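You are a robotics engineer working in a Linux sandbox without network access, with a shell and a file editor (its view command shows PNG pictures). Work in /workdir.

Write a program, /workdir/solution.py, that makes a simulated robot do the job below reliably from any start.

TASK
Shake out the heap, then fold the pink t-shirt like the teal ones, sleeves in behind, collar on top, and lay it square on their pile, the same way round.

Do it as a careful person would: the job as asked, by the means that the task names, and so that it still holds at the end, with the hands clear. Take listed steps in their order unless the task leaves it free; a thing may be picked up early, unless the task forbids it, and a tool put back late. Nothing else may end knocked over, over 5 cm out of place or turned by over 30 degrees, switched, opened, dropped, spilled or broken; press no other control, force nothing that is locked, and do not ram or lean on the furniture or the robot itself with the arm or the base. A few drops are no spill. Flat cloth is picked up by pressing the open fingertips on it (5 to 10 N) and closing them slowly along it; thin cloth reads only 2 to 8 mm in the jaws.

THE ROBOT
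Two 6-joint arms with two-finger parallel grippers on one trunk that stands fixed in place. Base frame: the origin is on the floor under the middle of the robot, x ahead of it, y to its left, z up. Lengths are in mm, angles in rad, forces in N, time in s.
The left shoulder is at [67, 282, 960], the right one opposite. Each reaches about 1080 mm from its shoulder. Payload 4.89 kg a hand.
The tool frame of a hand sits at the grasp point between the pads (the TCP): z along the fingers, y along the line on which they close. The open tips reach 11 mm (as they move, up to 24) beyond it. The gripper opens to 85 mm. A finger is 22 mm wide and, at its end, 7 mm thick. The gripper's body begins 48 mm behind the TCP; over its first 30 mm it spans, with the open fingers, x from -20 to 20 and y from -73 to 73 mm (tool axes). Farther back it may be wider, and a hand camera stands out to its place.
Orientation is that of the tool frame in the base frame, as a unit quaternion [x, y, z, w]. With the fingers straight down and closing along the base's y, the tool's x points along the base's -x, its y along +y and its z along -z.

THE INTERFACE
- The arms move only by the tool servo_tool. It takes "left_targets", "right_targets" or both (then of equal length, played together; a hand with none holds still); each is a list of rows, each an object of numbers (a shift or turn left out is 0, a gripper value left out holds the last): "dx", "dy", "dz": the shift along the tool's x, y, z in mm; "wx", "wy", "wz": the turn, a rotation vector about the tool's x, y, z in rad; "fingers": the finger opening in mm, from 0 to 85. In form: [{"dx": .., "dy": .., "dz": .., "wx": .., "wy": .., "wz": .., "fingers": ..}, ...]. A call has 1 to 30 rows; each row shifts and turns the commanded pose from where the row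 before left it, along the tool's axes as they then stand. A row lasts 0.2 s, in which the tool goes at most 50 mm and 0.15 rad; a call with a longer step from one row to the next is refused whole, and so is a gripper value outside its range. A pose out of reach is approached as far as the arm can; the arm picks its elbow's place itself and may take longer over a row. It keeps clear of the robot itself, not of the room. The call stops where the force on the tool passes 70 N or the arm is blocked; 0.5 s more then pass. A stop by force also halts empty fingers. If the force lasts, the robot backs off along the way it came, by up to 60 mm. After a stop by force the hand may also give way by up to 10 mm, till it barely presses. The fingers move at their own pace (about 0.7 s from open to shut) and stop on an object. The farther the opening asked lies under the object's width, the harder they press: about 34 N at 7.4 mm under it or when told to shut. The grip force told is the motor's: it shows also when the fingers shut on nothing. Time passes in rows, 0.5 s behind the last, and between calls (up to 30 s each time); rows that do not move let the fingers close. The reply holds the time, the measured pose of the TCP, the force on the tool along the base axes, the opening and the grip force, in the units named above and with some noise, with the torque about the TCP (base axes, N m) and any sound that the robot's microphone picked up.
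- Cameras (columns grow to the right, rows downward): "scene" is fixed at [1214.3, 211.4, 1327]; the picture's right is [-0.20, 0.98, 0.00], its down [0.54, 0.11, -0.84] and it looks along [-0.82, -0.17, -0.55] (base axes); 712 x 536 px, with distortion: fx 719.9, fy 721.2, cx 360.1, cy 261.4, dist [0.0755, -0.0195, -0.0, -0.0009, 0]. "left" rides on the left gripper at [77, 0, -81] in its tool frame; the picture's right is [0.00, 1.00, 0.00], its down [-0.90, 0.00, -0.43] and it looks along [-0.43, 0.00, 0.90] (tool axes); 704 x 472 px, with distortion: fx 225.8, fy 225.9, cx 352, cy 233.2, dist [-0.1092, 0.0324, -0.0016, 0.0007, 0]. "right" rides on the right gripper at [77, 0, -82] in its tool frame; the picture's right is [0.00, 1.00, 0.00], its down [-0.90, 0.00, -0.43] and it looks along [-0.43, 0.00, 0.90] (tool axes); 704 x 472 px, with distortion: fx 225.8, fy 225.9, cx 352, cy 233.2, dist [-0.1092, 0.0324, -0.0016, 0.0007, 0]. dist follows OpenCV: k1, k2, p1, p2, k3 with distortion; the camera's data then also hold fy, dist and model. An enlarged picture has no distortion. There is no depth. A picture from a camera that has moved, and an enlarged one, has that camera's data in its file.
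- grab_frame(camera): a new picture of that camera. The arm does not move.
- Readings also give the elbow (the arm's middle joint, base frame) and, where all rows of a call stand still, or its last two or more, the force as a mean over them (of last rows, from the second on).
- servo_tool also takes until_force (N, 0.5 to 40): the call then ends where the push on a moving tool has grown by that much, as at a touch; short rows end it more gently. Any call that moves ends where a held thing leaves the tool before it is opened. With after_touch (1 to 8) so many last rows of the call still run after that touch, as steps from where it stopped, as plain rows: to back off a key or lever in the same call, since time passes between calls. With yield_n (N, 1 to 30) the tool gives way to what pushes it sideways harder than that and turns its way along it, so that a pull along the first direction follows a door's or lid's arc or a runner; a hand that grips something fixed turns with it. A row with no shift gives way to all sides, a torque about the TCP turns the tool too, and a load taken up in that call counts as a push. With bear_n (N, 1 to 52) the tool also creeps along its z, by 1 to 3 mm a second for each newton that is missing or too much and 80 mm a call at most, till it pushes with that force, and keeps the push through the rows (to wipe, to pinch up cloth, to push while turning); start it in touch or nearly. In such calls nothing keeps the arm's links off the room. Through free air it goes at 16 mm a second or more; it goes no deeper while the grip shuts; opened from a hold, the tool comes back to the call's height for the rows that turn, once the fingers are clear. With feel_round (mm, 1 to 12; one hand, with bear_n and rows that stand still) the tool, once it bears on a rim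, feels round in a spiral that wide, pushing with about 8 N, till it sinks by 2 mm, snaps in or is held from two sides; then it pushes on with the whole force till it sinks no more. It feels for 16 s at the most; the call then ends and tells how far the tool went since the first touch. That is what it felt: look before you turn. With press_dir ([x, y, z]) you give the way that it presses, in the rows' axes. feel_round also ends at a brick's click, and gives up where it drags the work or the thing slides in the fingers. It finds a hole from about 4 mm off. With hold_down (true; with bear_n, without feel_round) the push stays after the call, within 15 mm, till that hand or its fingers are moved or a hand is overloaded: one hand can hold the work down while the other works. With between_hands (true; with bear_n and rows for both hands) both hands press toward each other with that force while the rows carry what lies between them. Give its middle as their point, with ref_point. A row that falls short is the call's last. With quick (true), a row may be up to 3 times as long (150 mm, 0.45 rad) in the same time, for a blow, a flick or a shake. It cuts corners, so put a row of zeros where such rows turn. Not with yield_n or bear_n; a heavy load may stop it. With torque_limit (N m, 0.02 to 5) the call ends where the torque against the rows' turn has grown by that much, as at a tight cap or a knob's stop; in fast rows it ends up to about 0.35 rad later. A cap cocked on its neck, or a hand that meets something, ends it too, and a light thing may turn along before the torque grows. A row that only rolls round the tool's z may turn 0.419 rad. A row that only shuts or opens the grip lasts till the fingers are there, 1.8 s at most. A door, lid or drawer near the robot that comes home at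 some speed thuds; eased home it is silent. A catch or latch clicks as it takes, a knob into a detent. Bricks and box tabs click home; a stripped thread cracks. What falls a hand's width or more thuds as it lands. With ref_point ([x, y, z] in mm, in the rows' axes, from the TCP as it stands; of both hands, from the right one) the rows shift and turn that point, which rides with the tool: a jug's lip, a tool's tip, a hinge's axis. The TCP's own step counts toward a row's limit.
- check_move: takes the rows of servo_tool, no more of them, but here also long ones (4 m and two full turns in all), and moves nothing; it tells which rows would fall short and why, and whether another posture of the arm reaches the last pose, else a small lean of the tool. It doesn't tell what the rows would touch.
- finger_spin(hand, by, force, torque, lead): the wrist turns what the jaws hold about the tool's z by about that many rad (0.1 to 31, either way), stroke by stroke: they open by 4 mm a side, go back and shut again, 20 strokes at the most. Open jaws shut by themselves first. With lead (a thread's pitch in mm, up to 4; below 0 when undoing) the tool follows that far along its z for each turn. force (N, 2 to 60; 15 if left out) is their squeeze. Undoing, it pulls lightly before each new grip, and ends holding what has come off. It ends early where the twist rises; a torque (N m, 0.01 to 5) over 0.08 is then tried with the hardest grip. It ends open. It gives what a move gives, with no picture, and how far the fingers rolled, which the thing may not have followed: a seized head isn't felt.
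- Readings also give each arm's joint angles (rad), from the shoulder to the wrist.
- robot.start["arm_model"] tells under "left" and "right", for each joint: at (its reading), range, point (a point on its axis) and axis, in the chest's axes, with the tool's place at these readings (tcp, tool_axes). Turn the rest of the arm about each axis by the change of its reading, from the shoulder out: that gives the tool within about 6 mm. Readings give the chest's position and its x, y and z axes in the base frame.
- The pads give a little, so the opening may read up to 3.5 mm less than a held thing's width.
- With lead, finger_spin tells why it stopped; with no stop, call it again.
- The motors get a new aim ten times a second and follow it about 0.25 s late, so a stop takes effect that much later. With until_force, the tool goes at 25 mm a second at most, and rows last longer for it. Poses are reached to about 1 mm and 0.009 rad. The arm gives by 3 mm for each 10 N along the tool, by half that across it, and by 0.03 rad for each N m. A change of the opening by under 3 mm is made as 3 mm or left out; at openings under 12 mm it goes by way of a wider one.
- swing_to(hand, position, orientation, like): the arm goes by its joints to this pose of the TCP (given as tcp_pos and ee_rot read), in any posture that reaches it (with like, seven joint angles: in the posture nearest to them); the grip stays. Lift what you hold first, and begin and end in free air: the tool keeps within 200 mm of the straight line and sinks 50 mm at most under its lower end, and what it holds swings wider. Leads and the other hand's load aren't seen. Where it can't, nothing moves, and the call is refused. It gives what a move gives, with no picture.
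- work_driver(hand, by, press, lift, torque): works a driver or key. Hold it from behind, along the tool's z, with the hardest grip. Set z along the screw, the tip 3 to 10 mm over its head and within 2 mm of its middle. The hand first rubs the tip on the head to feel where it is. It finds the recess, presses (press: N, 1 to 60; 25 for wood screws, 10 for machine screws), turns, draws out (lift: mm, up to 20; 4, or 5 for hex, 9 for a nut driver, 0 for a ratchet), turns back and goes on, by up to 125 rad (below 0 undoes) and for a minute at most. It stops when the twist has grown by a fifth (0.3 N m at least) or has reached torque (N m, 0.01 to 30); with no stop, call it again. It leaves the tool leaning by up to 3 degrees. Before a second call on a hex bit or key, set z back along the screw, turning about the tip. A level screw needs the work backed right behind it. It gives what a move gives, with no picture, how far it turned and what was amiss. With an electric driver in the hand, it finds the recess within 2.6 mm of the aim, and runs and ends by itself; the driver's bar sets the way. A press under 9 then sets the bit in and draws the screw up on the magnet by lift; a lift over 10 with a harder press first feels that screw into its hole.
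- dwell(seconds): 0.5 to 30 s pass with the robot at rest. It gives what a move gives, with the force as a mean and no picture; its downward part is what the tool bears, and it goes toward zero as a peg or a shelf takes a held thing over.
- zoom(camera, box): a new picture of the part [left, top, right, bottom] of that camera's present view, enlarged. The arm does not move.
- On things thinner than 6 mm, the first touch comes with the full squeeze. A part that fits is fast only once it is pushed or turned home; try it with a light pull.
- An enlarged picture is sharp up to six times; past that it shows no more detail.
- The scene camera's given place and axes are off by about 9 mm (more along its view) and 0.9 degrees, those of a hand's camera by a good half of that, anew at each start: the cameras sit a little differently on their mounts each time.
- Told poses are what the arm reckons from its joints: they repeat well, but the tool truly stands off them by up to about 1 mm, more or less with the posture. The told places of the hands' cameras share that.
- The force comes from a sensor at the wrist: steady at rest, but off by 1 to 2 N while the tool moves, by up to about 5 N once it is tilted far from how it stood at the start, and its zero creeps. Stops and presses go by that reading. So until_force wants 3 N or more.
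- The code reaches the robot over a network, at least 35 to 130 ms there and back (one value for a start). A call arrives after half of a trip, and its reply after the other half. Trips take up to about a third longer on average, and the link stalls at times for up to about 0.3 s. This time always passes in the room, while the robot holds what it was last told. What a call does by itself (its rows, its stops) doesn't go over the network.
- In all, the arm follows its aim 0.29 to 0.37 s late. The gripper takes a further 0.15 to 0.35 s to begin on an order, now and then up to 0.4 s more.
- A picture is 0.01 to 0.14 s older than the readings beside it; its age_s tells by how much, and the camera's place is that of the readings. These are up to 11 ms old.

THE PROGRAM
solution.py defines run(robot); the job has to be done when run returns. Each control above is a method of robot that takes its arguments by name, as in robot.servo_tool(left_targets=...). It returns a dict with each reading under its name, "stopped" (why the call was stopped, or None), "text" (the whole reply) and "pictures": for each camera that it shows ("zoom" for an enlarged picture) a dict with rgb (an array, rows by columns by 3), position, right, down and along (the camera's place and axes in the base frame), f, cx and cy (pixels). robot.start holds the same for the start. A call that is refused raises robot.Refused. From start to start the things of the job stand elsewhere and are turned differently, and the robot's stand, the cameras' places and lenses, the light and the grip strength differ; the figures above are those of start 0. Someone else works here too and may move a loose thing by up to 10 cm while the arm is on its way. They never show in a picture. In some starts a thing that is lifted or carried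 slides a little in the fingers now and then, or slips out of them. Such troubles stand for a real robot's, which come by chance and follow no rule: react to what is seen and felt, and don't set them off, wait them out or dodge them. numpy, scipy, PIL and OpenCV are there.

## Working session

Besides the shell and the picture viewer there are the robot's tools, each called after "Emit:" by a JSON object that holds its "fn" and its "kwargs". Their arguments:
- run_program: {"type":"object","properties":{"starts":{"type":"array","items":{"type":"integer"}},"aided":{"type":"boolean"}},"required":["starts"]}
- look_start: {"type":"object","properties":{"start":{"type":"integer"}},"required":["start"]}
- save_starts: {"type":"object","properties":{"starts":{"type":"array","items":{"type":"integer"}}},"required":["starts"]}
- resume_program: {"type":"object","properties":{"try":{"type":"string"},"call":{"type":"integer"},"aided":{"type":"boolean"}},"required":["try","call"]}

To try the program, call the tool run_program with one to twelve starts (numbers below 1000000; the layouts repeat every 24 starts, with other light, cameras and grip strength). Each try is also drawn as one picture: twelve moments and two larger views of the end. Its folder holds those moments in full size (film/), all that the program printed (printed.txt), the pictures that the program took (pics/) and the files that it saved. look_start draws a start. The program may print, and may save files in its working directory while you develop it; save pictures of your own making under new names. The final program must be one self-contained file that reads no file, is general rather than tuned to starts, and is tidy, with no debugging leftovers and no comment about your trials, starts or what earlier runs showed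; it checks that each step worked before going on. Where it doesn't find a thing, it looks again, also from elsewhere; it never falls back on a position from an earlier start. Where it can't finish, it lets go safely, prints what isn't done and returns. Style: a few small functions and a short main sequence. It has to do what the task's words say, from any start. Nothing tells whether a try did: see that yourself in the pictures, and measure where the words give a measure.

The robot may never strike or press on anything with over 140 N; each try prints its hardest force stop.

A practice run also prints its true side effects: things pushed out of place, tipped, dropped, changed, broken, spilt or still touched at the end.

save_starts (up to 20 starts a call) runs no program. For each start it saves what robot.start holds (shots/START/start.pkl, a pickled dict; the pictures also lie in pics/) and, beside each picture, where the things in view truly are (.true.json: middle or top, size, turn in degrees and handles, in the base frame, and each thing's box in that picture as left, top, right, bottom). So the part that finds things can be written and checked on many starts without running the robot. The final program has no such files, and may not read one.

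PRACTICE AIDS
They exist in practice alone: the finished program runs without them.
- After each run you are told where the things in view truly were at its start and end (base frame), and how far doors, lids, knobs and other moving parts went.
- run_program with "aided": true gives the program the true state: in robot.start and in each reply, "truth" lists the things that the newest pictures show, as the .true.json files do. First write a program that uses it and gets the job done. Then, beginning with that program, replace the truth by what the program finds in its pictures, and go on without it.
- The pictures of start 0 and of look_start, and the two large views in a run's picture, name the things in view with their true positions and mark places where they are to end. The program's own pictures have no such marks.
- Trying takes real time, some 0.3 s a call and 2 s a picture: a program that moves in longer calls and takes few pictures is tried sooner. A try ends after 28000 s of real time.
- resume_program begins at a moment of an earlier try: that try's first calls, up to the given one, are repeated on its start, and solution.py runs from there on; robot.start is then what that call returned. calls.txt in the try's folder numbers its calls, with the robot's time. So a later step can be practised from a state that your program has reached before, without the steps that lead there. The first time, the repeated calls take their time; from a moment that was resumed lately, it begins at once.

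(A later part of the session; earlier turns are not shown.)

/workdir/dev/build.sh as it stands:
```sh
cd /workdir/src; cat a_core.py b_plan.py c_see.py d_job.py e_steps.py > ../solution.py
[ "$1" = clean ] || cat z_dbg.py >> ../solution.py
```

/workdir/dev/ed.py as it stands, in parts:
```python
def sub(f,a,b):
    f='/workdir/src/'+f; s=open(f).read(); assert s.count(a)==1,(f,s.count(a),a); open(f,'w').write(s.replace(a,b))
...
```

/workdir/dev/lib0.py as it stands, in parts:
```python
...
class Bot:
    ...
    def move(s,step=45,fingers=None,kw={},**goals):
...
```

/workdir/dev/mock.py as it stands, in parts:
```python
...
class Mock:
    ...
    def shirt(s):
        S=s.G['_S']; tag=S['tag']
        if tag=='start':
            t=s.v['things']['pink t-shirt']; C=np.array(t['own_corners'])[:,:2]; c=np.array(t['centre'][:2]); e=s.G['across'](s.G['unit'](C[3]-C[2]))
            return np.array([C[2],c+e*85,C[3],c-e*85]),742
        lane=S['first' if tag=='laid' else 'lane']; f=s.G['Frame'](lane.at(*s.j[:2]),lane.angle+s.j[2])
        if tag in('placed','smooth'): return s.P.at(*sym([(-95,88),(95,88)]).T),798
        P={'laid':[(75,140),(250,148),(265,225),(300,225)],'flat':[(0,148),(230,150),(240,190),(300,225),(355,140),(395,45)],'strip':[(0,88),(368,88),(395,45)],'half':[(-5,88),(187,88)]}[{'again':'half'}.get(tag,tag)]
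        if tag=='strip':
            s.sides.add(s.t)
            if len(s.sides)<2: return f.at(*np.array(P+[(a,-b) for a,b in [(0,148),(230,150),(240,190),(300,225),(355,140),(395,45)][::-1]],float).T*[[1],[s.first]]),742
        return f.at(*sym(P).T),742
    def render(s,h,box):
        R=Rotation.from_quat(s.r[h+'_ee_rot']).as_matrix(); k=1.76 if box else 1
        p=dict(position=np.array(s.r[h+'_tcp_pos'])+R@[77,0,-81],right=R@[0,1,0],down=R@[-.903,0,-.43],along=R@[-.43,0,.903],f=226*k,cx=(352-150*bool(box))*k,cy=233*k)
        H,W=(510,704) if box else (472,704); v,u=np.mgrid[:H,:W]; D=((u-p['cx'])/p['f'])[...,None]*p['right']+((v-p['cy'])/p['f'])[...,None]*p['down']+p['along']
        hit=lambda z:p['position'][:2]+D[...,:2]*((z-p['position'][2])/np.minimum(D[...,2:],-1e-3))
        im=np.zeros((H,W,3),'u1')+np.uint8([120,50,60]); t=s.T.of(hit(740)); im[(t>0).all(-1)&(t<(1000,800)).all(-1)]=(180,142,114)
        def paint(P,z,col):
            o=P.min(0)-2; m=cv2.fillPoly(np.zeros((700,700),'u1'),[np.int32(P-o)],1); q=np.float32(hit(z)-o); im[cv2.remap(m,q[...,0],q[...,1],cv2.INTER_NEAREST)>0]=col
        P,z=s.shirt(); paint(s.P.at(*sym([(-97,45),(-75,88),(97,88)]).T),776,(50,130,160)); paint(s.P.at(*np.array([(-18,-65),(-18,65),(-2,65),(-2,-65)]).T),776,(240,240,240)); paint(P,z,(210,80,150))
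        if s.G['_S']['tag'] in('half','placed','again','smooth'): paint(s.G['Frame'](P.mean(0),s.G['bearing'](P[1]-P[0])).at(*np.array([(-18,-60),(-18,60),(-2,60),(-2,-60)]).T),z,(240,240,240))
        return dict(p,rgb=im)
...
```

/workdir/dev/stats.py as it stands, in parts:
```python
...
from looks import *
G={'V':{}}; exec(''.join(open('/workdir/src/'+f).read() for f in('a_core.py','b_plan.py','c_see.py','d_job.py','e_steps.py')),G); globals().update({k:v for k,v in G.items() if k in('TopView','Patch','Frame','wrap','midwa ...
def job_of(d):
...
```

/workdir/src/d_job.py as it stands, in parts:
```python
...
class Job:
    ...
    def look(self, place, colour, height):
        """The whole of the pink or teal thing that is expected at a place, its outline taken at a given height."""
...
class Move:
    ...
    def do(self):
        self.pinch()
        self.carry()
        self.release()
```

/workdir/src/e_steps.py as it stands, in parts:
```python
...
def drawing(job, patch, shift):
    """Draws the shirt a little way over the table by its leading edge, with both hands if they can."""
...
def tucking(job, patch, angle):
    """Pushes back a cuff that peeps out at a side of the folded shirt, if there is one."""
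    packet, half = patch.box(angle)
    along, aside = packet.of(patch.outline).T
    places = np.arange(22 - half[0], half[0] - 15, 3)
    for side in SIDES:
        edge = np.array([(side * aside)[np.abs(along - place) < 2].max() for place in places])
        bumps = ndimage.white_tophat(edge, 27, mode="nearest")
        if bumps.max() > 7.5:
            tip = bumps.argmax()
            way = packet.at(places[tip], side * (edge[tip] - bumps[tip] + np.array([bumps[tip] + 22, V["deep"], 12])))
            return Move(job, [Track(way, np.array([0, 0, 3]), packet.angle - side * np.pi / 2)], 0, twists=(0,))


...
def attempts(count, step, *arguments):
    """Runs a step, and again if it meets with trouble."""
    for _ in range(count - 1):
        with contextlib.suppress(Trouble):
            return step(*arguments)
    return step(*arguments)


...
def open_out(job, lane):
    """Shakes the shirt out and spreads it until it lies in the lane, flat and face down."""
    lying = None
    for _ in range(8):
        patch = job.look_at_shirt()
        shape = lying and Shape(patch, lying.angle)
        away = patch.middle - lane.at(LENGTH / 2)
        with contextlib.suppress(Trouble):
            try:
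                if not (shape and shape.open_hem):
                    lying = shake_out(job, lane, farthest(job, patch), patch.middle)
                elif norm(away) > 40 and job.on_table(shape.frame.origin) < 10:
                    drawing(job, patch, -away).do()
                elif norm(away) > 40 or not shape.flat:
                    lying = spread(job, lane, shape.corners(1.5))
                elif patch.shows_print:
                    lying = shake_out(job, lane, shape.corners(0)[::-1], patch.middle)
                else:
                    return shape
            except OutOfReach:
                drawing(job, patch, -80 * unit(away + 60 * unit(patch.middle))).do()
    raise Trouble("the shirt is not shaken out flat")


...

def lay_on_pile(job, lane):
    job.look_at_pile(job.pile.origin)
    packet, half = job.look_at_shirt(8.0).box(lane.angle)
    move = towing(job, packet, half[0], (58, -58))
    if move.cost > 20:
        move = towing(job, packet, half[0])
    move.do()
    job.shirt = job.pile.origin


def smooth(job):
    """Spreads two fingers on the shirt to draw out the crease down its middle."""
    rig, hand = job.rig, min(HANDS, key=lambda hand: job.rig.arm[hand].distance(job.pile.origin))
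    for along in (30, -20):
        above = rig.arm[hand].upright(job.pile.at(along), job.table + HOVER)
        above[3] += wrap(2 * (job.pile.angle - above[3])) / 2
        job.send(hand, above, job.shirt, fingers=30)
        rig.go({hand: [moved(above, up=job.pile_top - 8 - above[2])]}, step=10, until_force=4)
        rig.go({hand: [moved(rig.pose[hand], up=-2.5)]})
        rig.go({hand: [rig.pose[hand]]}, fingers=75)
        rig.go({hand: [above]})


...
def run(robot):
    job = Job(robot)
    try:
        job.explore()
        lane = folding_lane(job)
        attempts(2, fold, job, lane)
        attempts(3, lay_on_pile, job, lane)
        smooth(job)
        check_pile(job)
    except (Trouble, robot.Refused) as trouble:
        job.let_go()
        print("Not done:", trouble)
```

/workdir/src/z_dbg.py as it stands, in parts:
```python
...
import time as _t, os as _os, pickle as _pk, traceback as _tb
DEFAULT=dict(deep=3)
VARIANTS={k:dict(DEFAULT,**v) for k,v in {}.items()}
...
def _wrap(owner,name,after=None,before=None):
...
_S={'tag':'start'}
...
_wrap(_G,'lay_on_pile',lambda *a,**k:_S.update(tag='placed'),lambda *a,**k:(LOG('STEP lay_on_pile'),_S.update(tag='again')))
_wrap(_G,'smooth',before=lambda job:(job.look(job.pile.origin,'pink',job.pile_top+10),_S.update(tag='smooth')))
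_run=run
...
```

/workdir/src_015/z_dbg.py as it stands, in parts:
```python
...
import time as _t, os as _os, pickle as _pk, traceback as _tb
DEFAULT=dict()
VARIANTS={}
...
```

```bash
cd /workdir; export OMP_NUM_THREADS=1; cut -c1-200 runs/021_start1111/log.txt | grep -v RIM | sed -n '8,70p' | grep -v "glance\|grab_frame\|zoom"; python dev/looks.py 21 -t start,tuck,again,placed,smooth -r 0.8 -H 140 -c 5
```

```text
STEP tuck_in
MOVE cost 0.0 [('l', [590, 234], [568, 234], 'lean0.0', 'twist0.00')]
4 t 163.6 dt4 rows 3 l:[590.7, 234.1, 895.0] F[-0.1, -0.3, 0.3] w0.0 g24.0 r:[473.8, -294.3, 1080.0] F[0.0, -0.7, -0.5] w0.0 g24.6 
undisturbed
6 t 165.3 dt3 rows 3 l:[590.9, 234.3, 790.4] F[0.5, 0.1, 0.5] w0.0 g24.4 
7 t 168.2 dt15 rows 11 l:[569.0, 234.5, 767.4] F[-0.1, -0.2, 0.3] w0.0 g24.2 
8 t 169.1 dt3 rows 1 l:[569.5, 234.6, 895.1] F[-0.8, -0.4, -0.2] w0.0 g24.1 
9 t 170.5 dt2 rows 3 l:[482.0, 203.5, 1179.3] F[-0.3, -0.1, 0.3] w70.8 g0.0 r:[474.2, -294.4, 1080.1] F[0.0, 0.6, -0.7] w70.8 g0.1 
LOOK tuck 10 at 469 205 746 0.087 area 30588 print 421 left
STEP lay_on_pile
12 t 173.3 dt2 rows 5 l:[388.6, 661.2, 1179.8] F[-0.4, 0.1, 0.8] w70.8 g0.0 r:[474.3, -294.4, 1080.2] F[0.2, 0.0, 0.0] w70.8 g0.0 
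LOOK pile 13 at 385 657 770 -0.082 area 30804 print 545 left
PILE [384.9 658.1] 85.3 [197. 179.]
14 t 175.6 dt3 rows 5 l:[473.6, 202.7, 1179.1] F[0.8, -0.3, 0.0] w70.8 g0.1 r:[474.1, -294.6, 1080.1] F[-0.6, -0.3, -0.4] w70.8 g0.0 
LOOK again 15 at 469 205 746 0.087 area 30611 print 424 left
MOVE cost 0.2 [('l', [467, 276], [391, 742], 'lean0.0', 'twist0.00')]
17 t 178.7 dt4 rows 3 l:[467.2, 303.3, 895.0] F[0.2, -0.1, 0.2] w54.8 g0.0 r:[473.7, -294.6, 1080.3] F[-0.4, -0.3, 0.1] w54.8 g0.1 
undisturbed
19 t 180.7 dt10 rows 4 l:[467.3, 305.2, 780.1] F[0.1, -0.4, 1.1] w54.8 g0.1 
20 t 181.8 dt14 rows 2 l:[468.1, 305.0, 763.5] F[-0.2, 0.2, 7.2] w55.2 g1.9 
21 t 183.7 dt17 rows 3 l:[468.4, 277.2, 768.8] F[-0.6, -2.4, 11.7] w4.0 g32.9 
22 t 184.7 dt6 rows 1 l:[468.4, 277.2, 768.7] F[-0.7, -2.4, 12.4] w4.0 g32.7 
23 t 189.4 dt32 rows 20 l:[392.4, 742.6, 826.3] F[-0.1, -1.0, 0.6] w3.6 g32.6 
24 t 190.9 dt10 rows 1 l:[392.5, 742.8, 825.9] F[0.0, 0.2, 0.2] w25.6 g0.1 
25 t 192.0 dt6 rows 2 l:[392.2, 742.3, 895.4] F[0.0, -0.2, 0.0] w25.6 g0.0 
26 t 194.1 dt2 rows 3 l:[388.0, 660.4, 1179.7] F[0.3, -0.3, 0.1] w70.0 g0.1 r:[473.7, -294.3, 1080.2] F[-0.2, -0.2, -0.5] w70.8 g0.1 
LOOK placed 27 at 384 658 794 -0.081 area 31259 print 429 left
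28 t 195.9 dt2 rows 3 l:[387.6, 686.9, 895.8] F[0.1, -0.2, 1.0] w30.0 g0.1 r:[473.5, -294.6, 1080.2] F[-0.3, 0.1, -0.4] w30.8 g0.0 
29 t 199.7 dt12 rows 10 l:[388.3, 688.1, 825.4] F[-0.2, -0.4, 3.9] w30.0 g0.0 stopped in row 9 (left hand): the force on the tool changed by as much as was asked; the commanded pose now lies on the ro
30 t 200.6 dt7 rows 1 l:[388.3, 688.0, 824.5] F[-0.3, -0.7, 6.4] w30.0 g0.0 
31 t 203.1 dt15 rows 1 l:[388.1, 688.1, 825.7] F[-0.3, -0.4, 0.3] w75.6 g0.1 
32 t 204.2 dt6 rows 2 l:[387.0, 687.7, 894.0] F[0.5, -0.3, -0.2] w75.6 g0.0 
33 t 205.9 dt2 rows 1 l:[383.0, 638.0, 894.6] F[-0.1, -0.4, 0.7] w30.0 g0.1 r:[473.5, -294.7, 1080.3] F[-0.3, -0.5, -0.5] w30.8 g0.0 
34 t 209.8 dt21 rows 10 l:[383.2, 638.1, 822.0] F[-0.2, -0.5, 4.3] w30.0 g0.0 stopped in row 10 (left hand): the force on the tool changed by as much as was asked; the commanded pose now lies on the r
35 t 210.7 dt9 rows 1 l:[382.9, 638.1, 821.3] F[-0.5, -0.8, 6.5] w30.0 g0.4 
36 t 213.2 dt18 rows 1 l:[383.0, 637.9, 822.4] F[-0.3, -0.4, 0.4] w75.2 g0.1 
37 t 214.3 dt9 rows 2 l:[383.0, 638.0, 893.8] F[-0.4, 0.4, -0.2] w75.2 g0.1 
38 t 215.8 dt2 rows 3 l:[388.8, 660.2, 1177.9] F[0.2, 0.1, 0.4] w70.0 g0.1 r:[473.8, -294.0, 1080.2] F[-0.2, -0.1, -0.5] w70.8 g0.0 
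LOOK smooth 39 at 384 658 794 -0.081 area 33180 print 446 left
END
```

View /tmp/m.png

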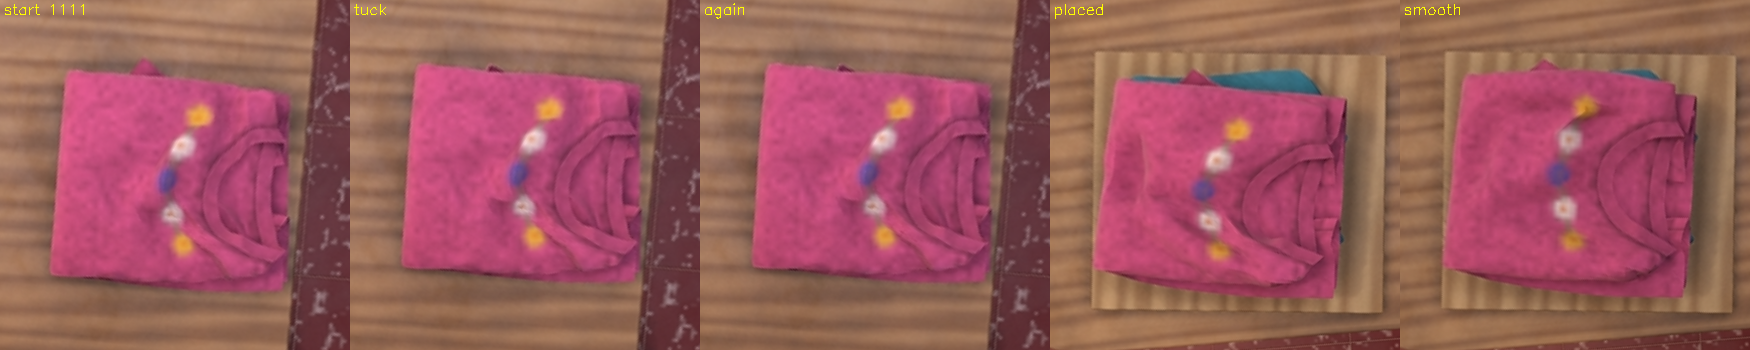

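```bash
cd /workdir; python - <<'E'
exec(open('dev/ed.py').read())
sub('e_steps.py','V["deep"], 12]','-11, 12]')
sub('e_steps.py','''    move.do()
    job.shirt = job.pile.origin
''','''    move.do()
    job.shirt = job.pile.origin
    return len(move.ways)
''')
sub('e_steps.py','''        attempts(3, lay_on_pile, job, lane)
        smooth(job)
''','''        if attempts(3, lay_on_pile, job, lane) == 1:
            smooth(job)
''')
sub('e_steps.py','''def lay_on_pile(job, lane):
''','''def lay_on_pile(job, lane):
    """Returns by how many hands the shirt was held."""
''')
sub('e_steps.py','to draw out the crease down its middle','to draw out the crease that a single hand leaves down its middle')
sub('z_dbg.py','DEFAULT=dict(deep=3)','DEFAULT=dict()')
E
python dev/resume.py 019_start1123 "job.shirt=lane.at(200); p=job.look_at_shirt(); s=Shape(p,lane.angle); LOG('hem',job.on_table(s.frame.origin)); drawing(job,p,lane.at(LENGTH/2)-p.middle).do(); p=job.look_at_shirt(); s=Shape(p,lane.angle); drawing(job,p,60*lane.axes[0]).do(); p=job.look_at_shirt(); s=Shape(p,lane.angle); drawing(job,p,60*lane.axes[1]).do(); p=job.look_at_shirt(); s=Shape(p,lane.angle)"
```

```text
(no output)
```

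Emit:
{"fn": "resume_program", "kwargs": {"try": "019_start1123", "call": 57}}

```text
start 1123: the program crashed; ended at 99 s after 5 calls; force stops 0; side effects: none; picture: runs/022_start1123/film.png
truly, at the start (base frame, mm): pink t-shirt middle [587.0, 67.0, 773.0], its own corners (two of the hem, then the upper outer ends) [[561.0, 159.0, 746.0], [545.0, 71.0, 742.0], [518.0, -14.0, 742.0], [679.0, 109.0, 741.0]], the middle of its top edge [624.0, -21.0, 755.0], 23% lying open; folded teal t-shirt middle [607.0, 459.0, 779.0], turned 174.0 degrees; folded teal t-shirt middle [601.0, 454.0, 759.0], turned 171.0 degrees; laundry board middle [602.0, 453.0, 744.0], turned 172.0 degrees
truly, at the end (base frame, mm): pink t-shirt middle [645.0, 75.0, 744.0], its own corners (two of the hem, then the upper outer ends) [[777.0, -122.0, 743.0], [513.0, -115.0, 714.0], [450.0, 182.0, 752.0], [811.0, 163.0, 741.0]], the middle of its top edge [639.0, 247.0, 742.0], 91% lying open; folded teal t-shirt middle [607.0, 459.0, 779.0], turned 174.0 degrees; folded teal t-shirt middle [601.0, 454.0, 759.0], turned 171.0 degrees; laundry board middle [602.0, 453.0, 744.0], turned 172.0 degrees
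Traceback (most recent call last):
  File "solution.py", line 1271, in run
    try: _run(Spy(robot))
         ~~~~^^^^^^^^^^^^
  File "solution.py", line 1284, in _run
    exec(st['code'],globals(),locals())
    ~~~~^^^^^^^^^^^^^^^^^^^^^^^^^^^^^^^
  File "<string>", line 1, in <module>
  File "solution.py", line 792, in do
    self.pinch()
    ~~~~~~~~~~^^
  File "solution.py", line 1235, in new
    try: r=old(*a,**k)
           ~~~^^^^^^^^
  File "solution.py", line 711, in pinch
    self.approach()
    ~~~~~~~~~~~~~^^
  File "solution.py", line 1235, in new
    try: r=old(*a,**k)
           ~~~^^^^^^^^
  File "solution.py", line 701, in approach
    raise Trouble("the shirt was moved")
<run_path>.Trouble: the shirt was moved
```

```bash
cd /workdir; export OMP_NUM_THREADS=1; cut -c1-200 runs/022_start1123/log.txt | grep -v RIM | grep -v "glance\|grab_frame\|zoom"; python dev/looks.py 22 -r 1.4 -H 280 -c 4
```

```text
variant
PILE [603.8 458.9] 83.1
1 t 95.1 dt2 rows 1 l:[679.2, 103.1, 1179.3] F[0.9, 0.4, 0.0] w70.0 g0.0 r:[468.6, -291.8, 1082.5] F[0.3, 0.1, 0.5] w70.0 g0.1 
LOOK start 2 at 640 70 739 0.052 area 109145 print 0 left
measure [ 648 -106] 89.5 L 368 W 285 all 396 open flat
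hem -6.353128373922402
MOVE cost 0.1 [('r', [781, 10], [811, 39], 'lean0.0', 'twist0.00'), ('l', [624, 233], [653, 262], 'lean0.0', 'twist0.00')]
4 t 99.3 dt3 rows 5 l:[641.0, 246.9, 894.2] F[0.4, 0.5, 0.0] w43.9 g0.1 r:[797.2, 24.4, 894.7] F[0.5, 0.8, 0.7] w43.9 g0.1 
DISTURBED
TROUBLE in approach : the shirt was moved
TROUBLE in pinch : the shirt was moved
Traceback (most recent call last):
  File "solution.py", line 1271, in run
    try: _run(Spy(robot))
         ~~~~^^^^^^^^^^^^
  File "solution.py", line 1284, in _run
    exec(st['code'],globals(),locals())
    ~~~~^^^^^^^^^^^^^^^^^^^^^^^^^^^^^^^
  File "<string>", line 1, in <module>
  File "solution.py", line 792, in do
    self.pinch()
    ~~~~~~~~~~^^
  File "solution.py", line 1235, in new
    try: r=old(*a,**k)
           ~~~^^^^^^^^
  File "solution.py", line 711, in pinch
    self.approach()
    ~~~~~~~~~~~~~^^
  File "solution.py", line 1235, in new
    try: r=old(*a,**k)
           ~~~^^^^^^^^
  File "solution.py", line 701, in approach
    raise Trouble("the shirt was moved")
<run_path>.Trouble: the shirt was moved
```

View /tmp/m.png

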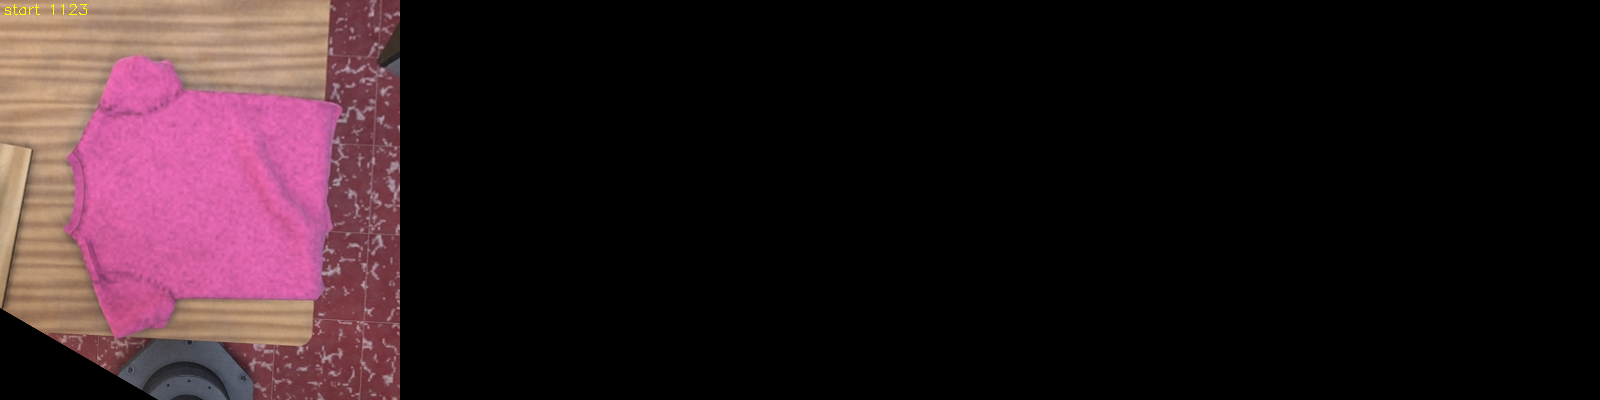

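```bash
cd /workdir; grep glance runs/022_start1123/log.txt; ls runs/022_start1123/pics; python - <<'E'
import cv2,glob,numpy as np
f=sorted(glob.glob('/workdir/runs/022_start1123/pics/*scene*.png')); print(f)
cv2.imwrite('/tmp/m.png',np.hstack([cv2.imread(x) for x in f[-2:]]))
E
grep -c DISTURBED runs/01[5679]*/log.txt | grep -v ":0"
```

```text
glance pink 56349 changed 0
glance pink 36864 changed 2205
072_scene.json
072_scene.png
074_zoom.json
074_zoom.png
075_scene.json
075_scene.png
077_scene.json
077_scene.png
['/workdir/runs/022_start1123/pics/072_scene.png', '/workdir/runs/022_start1123/pics/075_scene.png', '/workdir/runs/022_start1123/pics/077_scene.png']
runs/019_start1117/log.txt:1
runs/019_start1123/log.txt:1
```

View /tmp/m.png

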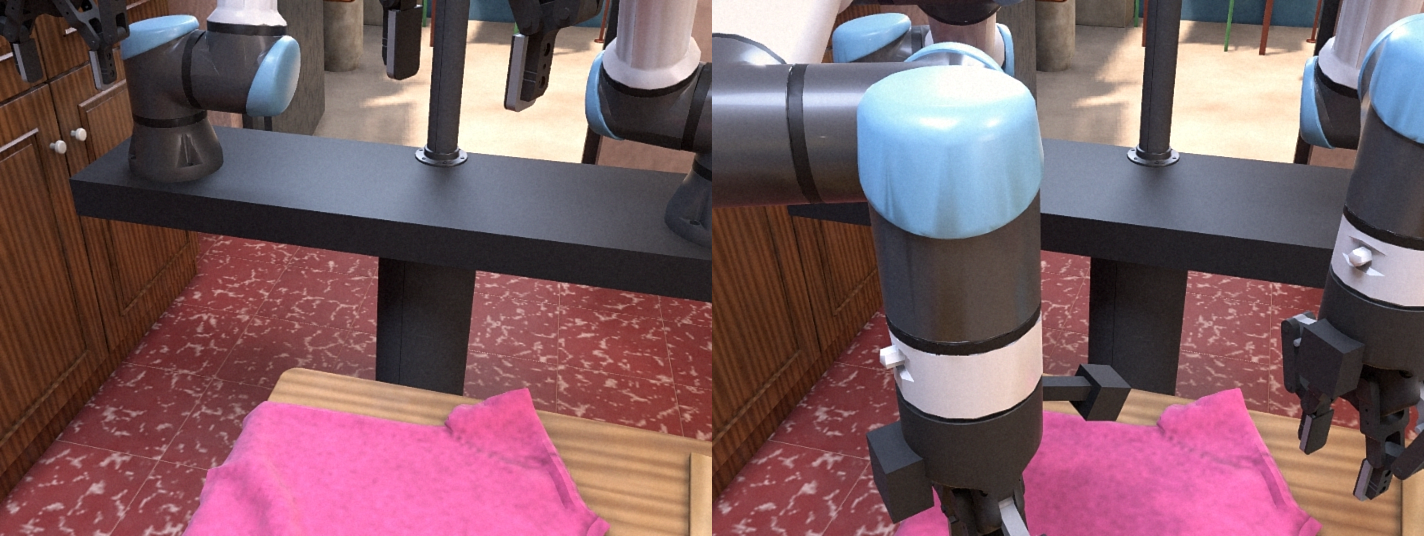

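```bash
cd /workdir; python dev/resume.py 019_start1123 "job.disturbed=lambda:False; job.shirt=lane.at(200); p=job.look_at_shirt(); s=Shape(p,lane.angle); LOG('hem',job.on_table(s.frame.origin)); drawing(job,p,lane.at(LENGTH/2)-p.middle).do(); p=job.look_at_shirt(); s=Shape(p,lane.angle); drawing(job,p,60*lane.axes[0]).do(); p=job.look_at_shirt(); s=Shape(p,lane.angle); drawing(job,p,60*lane.axes[1]).do(); p=job.look_at_shirt(); s=Shape(p,lane.angle)"
```

```text
(no output)
```

Emit:
{"fn": "resume_program", "kwargs": {"try": "019_start1123", "call": 57}}

```text
start 1123: the program ran to its end; ended at 146 s after 38 calls; force stops 0; side effects: none; picture: runs/023_start1123/film.png
truly, at the start (base frame, mm): pink t-shirt middle [587.0, 67.0, 773.0], its own corners (two of the hem, then the upper outer ends) [[561.0, 159.0, 746.0], [545.0, 71.0, 742.0], [518.0, -14.0, 742.0], [679.0, 109.0, 741.0]], the middle of its top edge [624.0, -21.0, 755.0], 23% lying open; folded teal t-shirt middle [607.0, 459.0, 779.0], turned 174.0 degrees; folded teal t-shirt middle [601.0, 454.0, 759.0], turned 171.0 degrees; laundry board middle [602.0, 453.0, 744.0], turned 172.0 degrees
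truly, at the end (base frame, mm): pink t-shirt middle [606.0, 133.0, 743.0], its own corners (two of the hem, then the upper outer ends) [[726.0, -75.0, 753.0], [487.0, -53.0, 742.0], [427.0, 242.0, 699.0], [796.0, 198.0, 742.0]], the middle of its top edge [615.0, 306.0, 744.0], 93% lying open
```

```bash
cd /workdir; export OMP_NUM_THREADS=1; cut -c1-200 runs/023_start1123/log.txt | grep -v RIM | grep -v "glance\|grab_frame\|zoom"; python dev/looks.py 23 -r 1.4 -H 280 -c 4
```

```text
variant
PILE [603.8 458.9] 83.1
1 t 95.0 dt2 rows 1 l:[679.9, 102.1, 1179.0] F[0.9, 0.2, -0.2] w70.0 g0.0 r:[468.5, -291.5, 1082.7] F[0.5, -0.4, 0.1] w70.0 g0.1 
LOOK start 2 at 640 70 739 0.052 area 109251 print 0 left
measure [ 650 -108] 90.5 L 369 W 285 all 396 open flat
hem -7.766608047869184
MOVE cost 0.1 [('r', [782, 10], [811, 39], 'lean0.0', 'twist0.00'), ('l', [625, 234], [654, 263], 'lean0.0', 'twist0.00')]
4 t 99.1 dt5 rows 5 l:[642.4, 248.7, 894.3] F[0.6, 0.5, -0.5] w43.9 g0.1 r:[796.6, 24.6, 894.2] F[0.0, 0.8, 0.5] w43.9 g0.1 
5 t 101.4 dt4 rows 4 l:[642.4, 248.4, 780.9] F[0.4, 0.5, -0.2] w43.9 g0.0 r:[796.7, 25.0, 780.4] F[0.7, 0.2, 0.1] w43.9 g0.1 
6 t 102.5 dt7 rows 2 l:[641.3, 249.1, 763.2] F[-0.7, 0.7, 7.0] w44.5 g1.3 r:[797.8, 25.3, 763.2] F[1.0, -0.1, 4.2] w43.9 g0.5 
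7 t 103.5 dt6 rows 1 l:[641.5, 249.3, 763.2] F[-1.0, 1.2, 7.2] w44.5 g1.5 r:[798.0, 25.4, 763.1] F[0.4, -0.3, 6.2] w44.5 g1.1 
8 t 105.3 dt16 rows 3 l:[625.8, 233.9, 765.5] F[-0.8, -0.3, 7.1] w1.7 g37.5 r:[782.1, 10.3, 765.3] F[0.6, 1.0, 6.4] w2.0 g37.8 
9 t 106.2 dt7 rows 1 l:[625.8, 233.9, 765.5] F[-0.7, -0.5, 7.2] w1.7 g37.5 r:[782.1, 10.3, 765.3] F[1.4, 1.1, 6.2] w2.0 g37.6 
10 t 107.7 dt8 rows 3 l:[654.6, 262.7, 775.9] F[0.5, -0.1, -0.3] w1.7 g37.5 r:[809.9, 33.9, 775.9] F[-0.8, 0.2, 0.5] w2.0 g37.9 
11 t 109.2 dt9 rows 1 l:[655.3, 263.0, 775.9] F[0.6, 0.1, -0.3] w25.5 g0.0 r:[810.3, 34.2, 776.1] F[-0.1, -0.4, 0.7] w25.8 g0.1 
12 t 110.3 dt5 rows 2 l:[655.0, 264.3, 893.4] F[0.4, 0.4, -0.9] w25.5 g0.0 r:[810.2, 35.0, 893.3] F[0.2, -0.3, 0.2] w25.8 g0.1 
13 t 112.1 dt2 rows 5 l:[642.1, 69.5, 1178.4] F[0.7, -0.4, -1.0] w70.0 g0.1 r:[469.6, -291.4, 1084.2] F[1.0, 0.0, 0.6] w69.7 g0.0 
LOOK start 14 at 648 83 739 0.052 area 113208 print 0 left
measure [ 676 -102] 92.5 L 385 W 294 all 393 open flat
MOVE cost 0.1 [('l', [763, 221], [760, 280], 'lean0.2', 'twist0.00'), ('r', [528, 214], [524, 274], 'lean0.0', 'twist0.00')]
16 t 116.0 dt3 rows 5 l:[766.8, 243.1, 894.0] F[0.2, 0.1, -0.1] w43.9 g0.0 r:[528.3, 236.1, 894.1] F[0.1, -0.1, -0.3] w43.5 g0.1 
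17 t 118.3 dt4 rows 4 l:[766.6, 242.3, 781.4] F[-0.2, 0.3, -0.1] w43.9 g0.0 r:[527.0, 236.7, 779.5] F[0.5, 0.0, 0.7] w43.5 g0.1 
18 t 119.4 dt5 rows 2 l:[767.0, 242.8, 764.8] F[-1.8, -0.3, 8.9] w44.5 g0.8 r:[527.0, 236.4, 763.1] F[0.3, 0.2, 5.0] w43.9 g0.7 
19 t 120.3 dt8 rows 1 l:[767.2, 243.0, 764.8] F[-2.6, -0.6, 9.0] w44.5 g1.4 r:[527.0, 236.5, 762.9] F[-0.4, -0.4, 6.3] w43.9 g0.8 
20 t 121.7 dt10 rows 3 l:[768.6, 221.8, 767.7] F[-0.2, 1.5, 8.2] w2.0 g38.1 r:[528.4, 215.0, 765.3] F[0.6, 1.8, 8.1] w2.4 g37.6 
21 t 122.6 dt7 rows 1 l:[768.6, 221.8, 767.7] F[-0.1, 1.6, 7.6] w2.0 g37.0 r:[528.4, 215.0, 765.3] F[0.8, 2.2, 7.6] w2.4 g38.1 
22 t 123.9 dt8 rows 3 l:[765.3, 281.5, 775.5] F[-0.2, 0.1, 0.1] w2.0 g37.8 r:[524.9, 273.9, 776.1] F[0.3, -0.6, 0.5] w2.4 g37.8 
23 t 125.2 dt6 rows 1 l:[765.3, 281.4, 775.5] F[-0.3, 0.2, -0.4] w25.8 g0.0 r:[524.8, 273.8, 776.1] F[-0.1, -0.6, 0.4] w26.5 g0.0 
24 t 126.3 dt2 rows 2 l:[765.5, 283.0, 892.6] F[-0.1, 0.4, -0.7] w25.8 g0.1 r:[525.6, 274.6, 893.3] F[0.6, 0.4, 0.0] w26.5 g0.1 
25 t 129.2 dt4 rows 6 l:[651.5, 85.8, 1178.2] F[0.2, -0.1, -0.3] w70.0 g0.0 r:[469.4, -291.6, 1086.7] F[0.7, -0.1, 0.3] w69.7 g0.1 
LOOK start 26 at 643 129 739 0.052 area 115717 print 0 left
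measure [652 -58] 87.5 L 384 W 293 all 414 open flat
MOVE cost 0.0 [('l', [488, 235], [429, 232], 'lean0.0', 'twist0.00'), ('r', [559, 2], [499, 0], 'lean0.0', 'twist0.00')]
28 t 133.1 dt4 rows 4 l:[467.1, 236.4, 893.2] F[0.7, 0.6, 0.1] w43.9 g0.1 r:[536.9, 1.3, 895.5] F[0.3, -0.2, 0.8] w44.9 g0.1 
29 t 134.6 dt3 rows 4 l:[466.9, 236.1, 780.0] F[0.7, 0.1, -0.8] w43.9 g0.1 r:[537.1, 0.6, 782.0] F[0.2, 0.4, 0.7] w44.9 g0.1 
30 t 135.7 dt4 rows 2 l:[468.2, 233.7, 764.3] F[-0.4, 1.0, 8.7] w44.5 g1.3 r:[538.2, 1.1, 763.4] F[-0.2, -1.0, 6.2] w44.9 g0.5 
31 t 138.3 dt23 rows 3 l:[490.2, 234.5, 766.5] F[-1.3, -1.3, 10.5] w3.7 g12.7 r:[560.5, 2.6, 765.7] F[0.8, 0.3, 6.9] w4.4 g6.0 
32 t 139.3 dt12 rows 1 l:[490.2, 234.6, 766.5] F[-1.9, -1.4, 13.0] w3.7 g12.6 r:[560.5, 2.6, 765.7] F[1.0, 0.1, 6.7] w4.4 g5.8 
33 t 140.6 dt14 rows 3 l:[429.3, 232.1, 775.7] F[0.9, -0.3, -0.5] w3.7 g12.5 r:[500.0, -0.5, 776.4] F[0.6, -0.1, 0.6] w4.4 g4.9 
34 t 142.1 dt14 rows 1 l:[429.5, 232.2, 775.8] F[0.6, 0.2, -0.6] w25.5 g0.0 r:[500.1, -0.4, 776.6] F[0.9, 0.2, 0.4] w26.5 g0.0 
35 t 143.2 dt6 rows 2 l:[428.3, 233.0, 893.7] F[0.5, 0.4, -0.7] w25.5 g0.0 r:[499.3, 0.0, 893.8] F[0.2, -0.2, 0.3] w26.5 g0.0 
36 t 145.1 dt6 rows 4 l:[645.4, 128.9, 1180.2] F[0.4, 0.4, 0.0] w70.4 g0.1 r:[469.4, -290.6, 1085.7] F[1.1, 0.3, 0.5] w70.7 g0.0 
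LOOK start 37 at 623 121 739 0.052 area 112056 print 0 left
measure [602 -65] 84.0 L 383 W 267 all 389 open 
END
```

View /tmp/m.png

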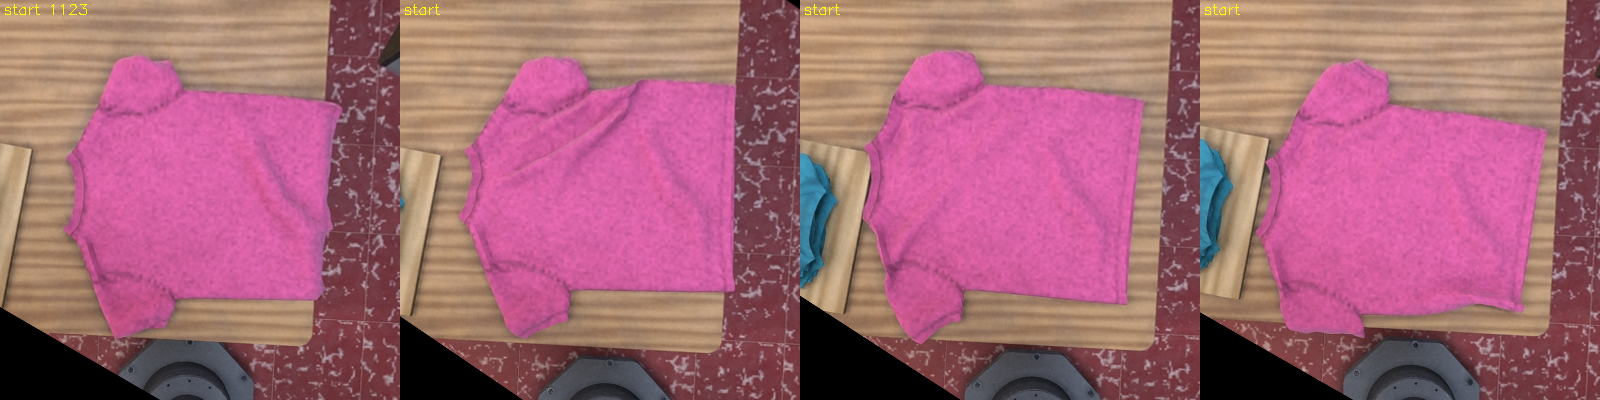

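```bash
cd /workdir; python - <<'E'
import glob,re,numpy as np
n=0
for f in sorted(glob.glob('runs/01[1-9]*/log.txt')):
    t=open(f).read(); P=[[float(x) for x in re.findall(r'-?\d+\.?\d*',l)][:3] for l in t.split('\n') if l.startswith('PILE')]
    S=[[float(x) for x in l.split()[4:6]] for l in t.split('\n') if l.startswith('LOOK start')]
    if len(P)>1:
        n+=1; d=np.subtract(P[-1],P[0])
        if np.hypot(*d[:2])>6: print(f,'pile',np.round(d))
    if len(S)>1 and np.hypot(*np.subtract(S[1],S[0]))>12: print(f,'heap',np.subtract(S[1],S[0]))
print(n)
E
cat dev/jumps.py | head -30
```

```text
runs/012_start906/log.txt pile [  6. -11.  -0.]
runs/014_start936/log.txt pile [ 21. -23.  -1.]
runs/014_start959/log.txt pile [ 20. -52.  -3.]
84
import sys; sys.path.insert(0,'/workdir/dev')
from stats import *
LAY=pickle.load(open('/workdir/dev/layouts.pkl','rb'))
for n in sys.argv[1:]:
  for d in runs(n):
    s=int(d.split('start')[1]); j=job_of(d); out=f'{s} '; log=open(d+'/log.txt').read().split('\n')
    num=lambda l:[float(x) for x in re.findall(r'-?\d+\.?\d*',l)]
    P=[num(l) for l in log if l.startswith('PILE')]; la=num([l for l in log if l.startswith('LANE')][0]); lane=Frame(la[:2],np.radians(la[2])); fi=num([l for l in log if l.startswith('FIRST')][0]); first=Frame(fi[:2],j.pa+j.rel)
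    T=LAY[s%24]['things']; out+='pile '+' '.join(str(np.int32(np.array(p[:2])-T['folded teal t-shirt']['centre'][:2])) for p in P)
    for tag,p,c,z,turn in looks(d):
        if tag in('pile','placed'): continue
        v=TopView(p,c,z+2); v.confine(j.on_table(v.places)); Pa=Patch(v,'pink')
        q=midway(Pa.outline)-T['pink t-shirt']['centre'][:2] if tag=='start' else (first if tag=='laid' else lane).of(Pa.middle)
        out+=f' {tag} {q[0]:.0f},{q[1]:.0f}'
    print(out)
```

```bash
cd /workdir; python - <<'E'
exec(open('dev/ed.py').read())
sub('e_steps.py','drawing(job, patch, -away).do()','drawing(job, patch, -1.3 * away).do()')
sub('z_dbg.py',"_wrap(_G,'smooth',before=lambda job:(job.look(job.pile.origin,'pink',job.pile_top+10),_S.update(tag='smooth')))","_wrap(_G,'smooth',before=lambda job:(job.look(job.pile.origin,'pink',job.pile_top+10),_S.update(tag='smooth')))")
E
sed -i "s/{'again':'half'}.get(tag,tag)/{'again':'half','tuck':'half'}.get(tag,tag)/; s/in('half','placed','again','smooth')/in('half','placed','again','smooth','tuck')/" dev/mock.py
sh dev/build.sh; export OMP_NUM_THREADS=1; python dev/mock.py 18 22 3 0
```

```text
18 18 sim 145 cpu 19 gap 24 room 15 lane vu[359  90] 47 first [322 142] 77 2.8rl 2.6rl 2.1rl 2.4l 1.8rl 0.0l 
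22 22 sim 148 cpu 18 gap 19 room 23 lane vu[426 128] 61 first [349 150] 76 0.8rl 0.6rl 1.3lr 0.2l 0.6rl 0.0l 
3 3 sim 147 cpu 23 gap 22 room 12 lane vu[287  43] 23 first [168  17] -7 4.6rl 3.1rl 3.6lr 0.0l 4.2rl 0.0l 
0 0 sim 125 cpu 24 gap 27 room 17 lane vu[299   6] 7 first [308 156] 22 0.2rl 0.5rl 0.4rl 0.7l 0.3rl 0.7rl 
```

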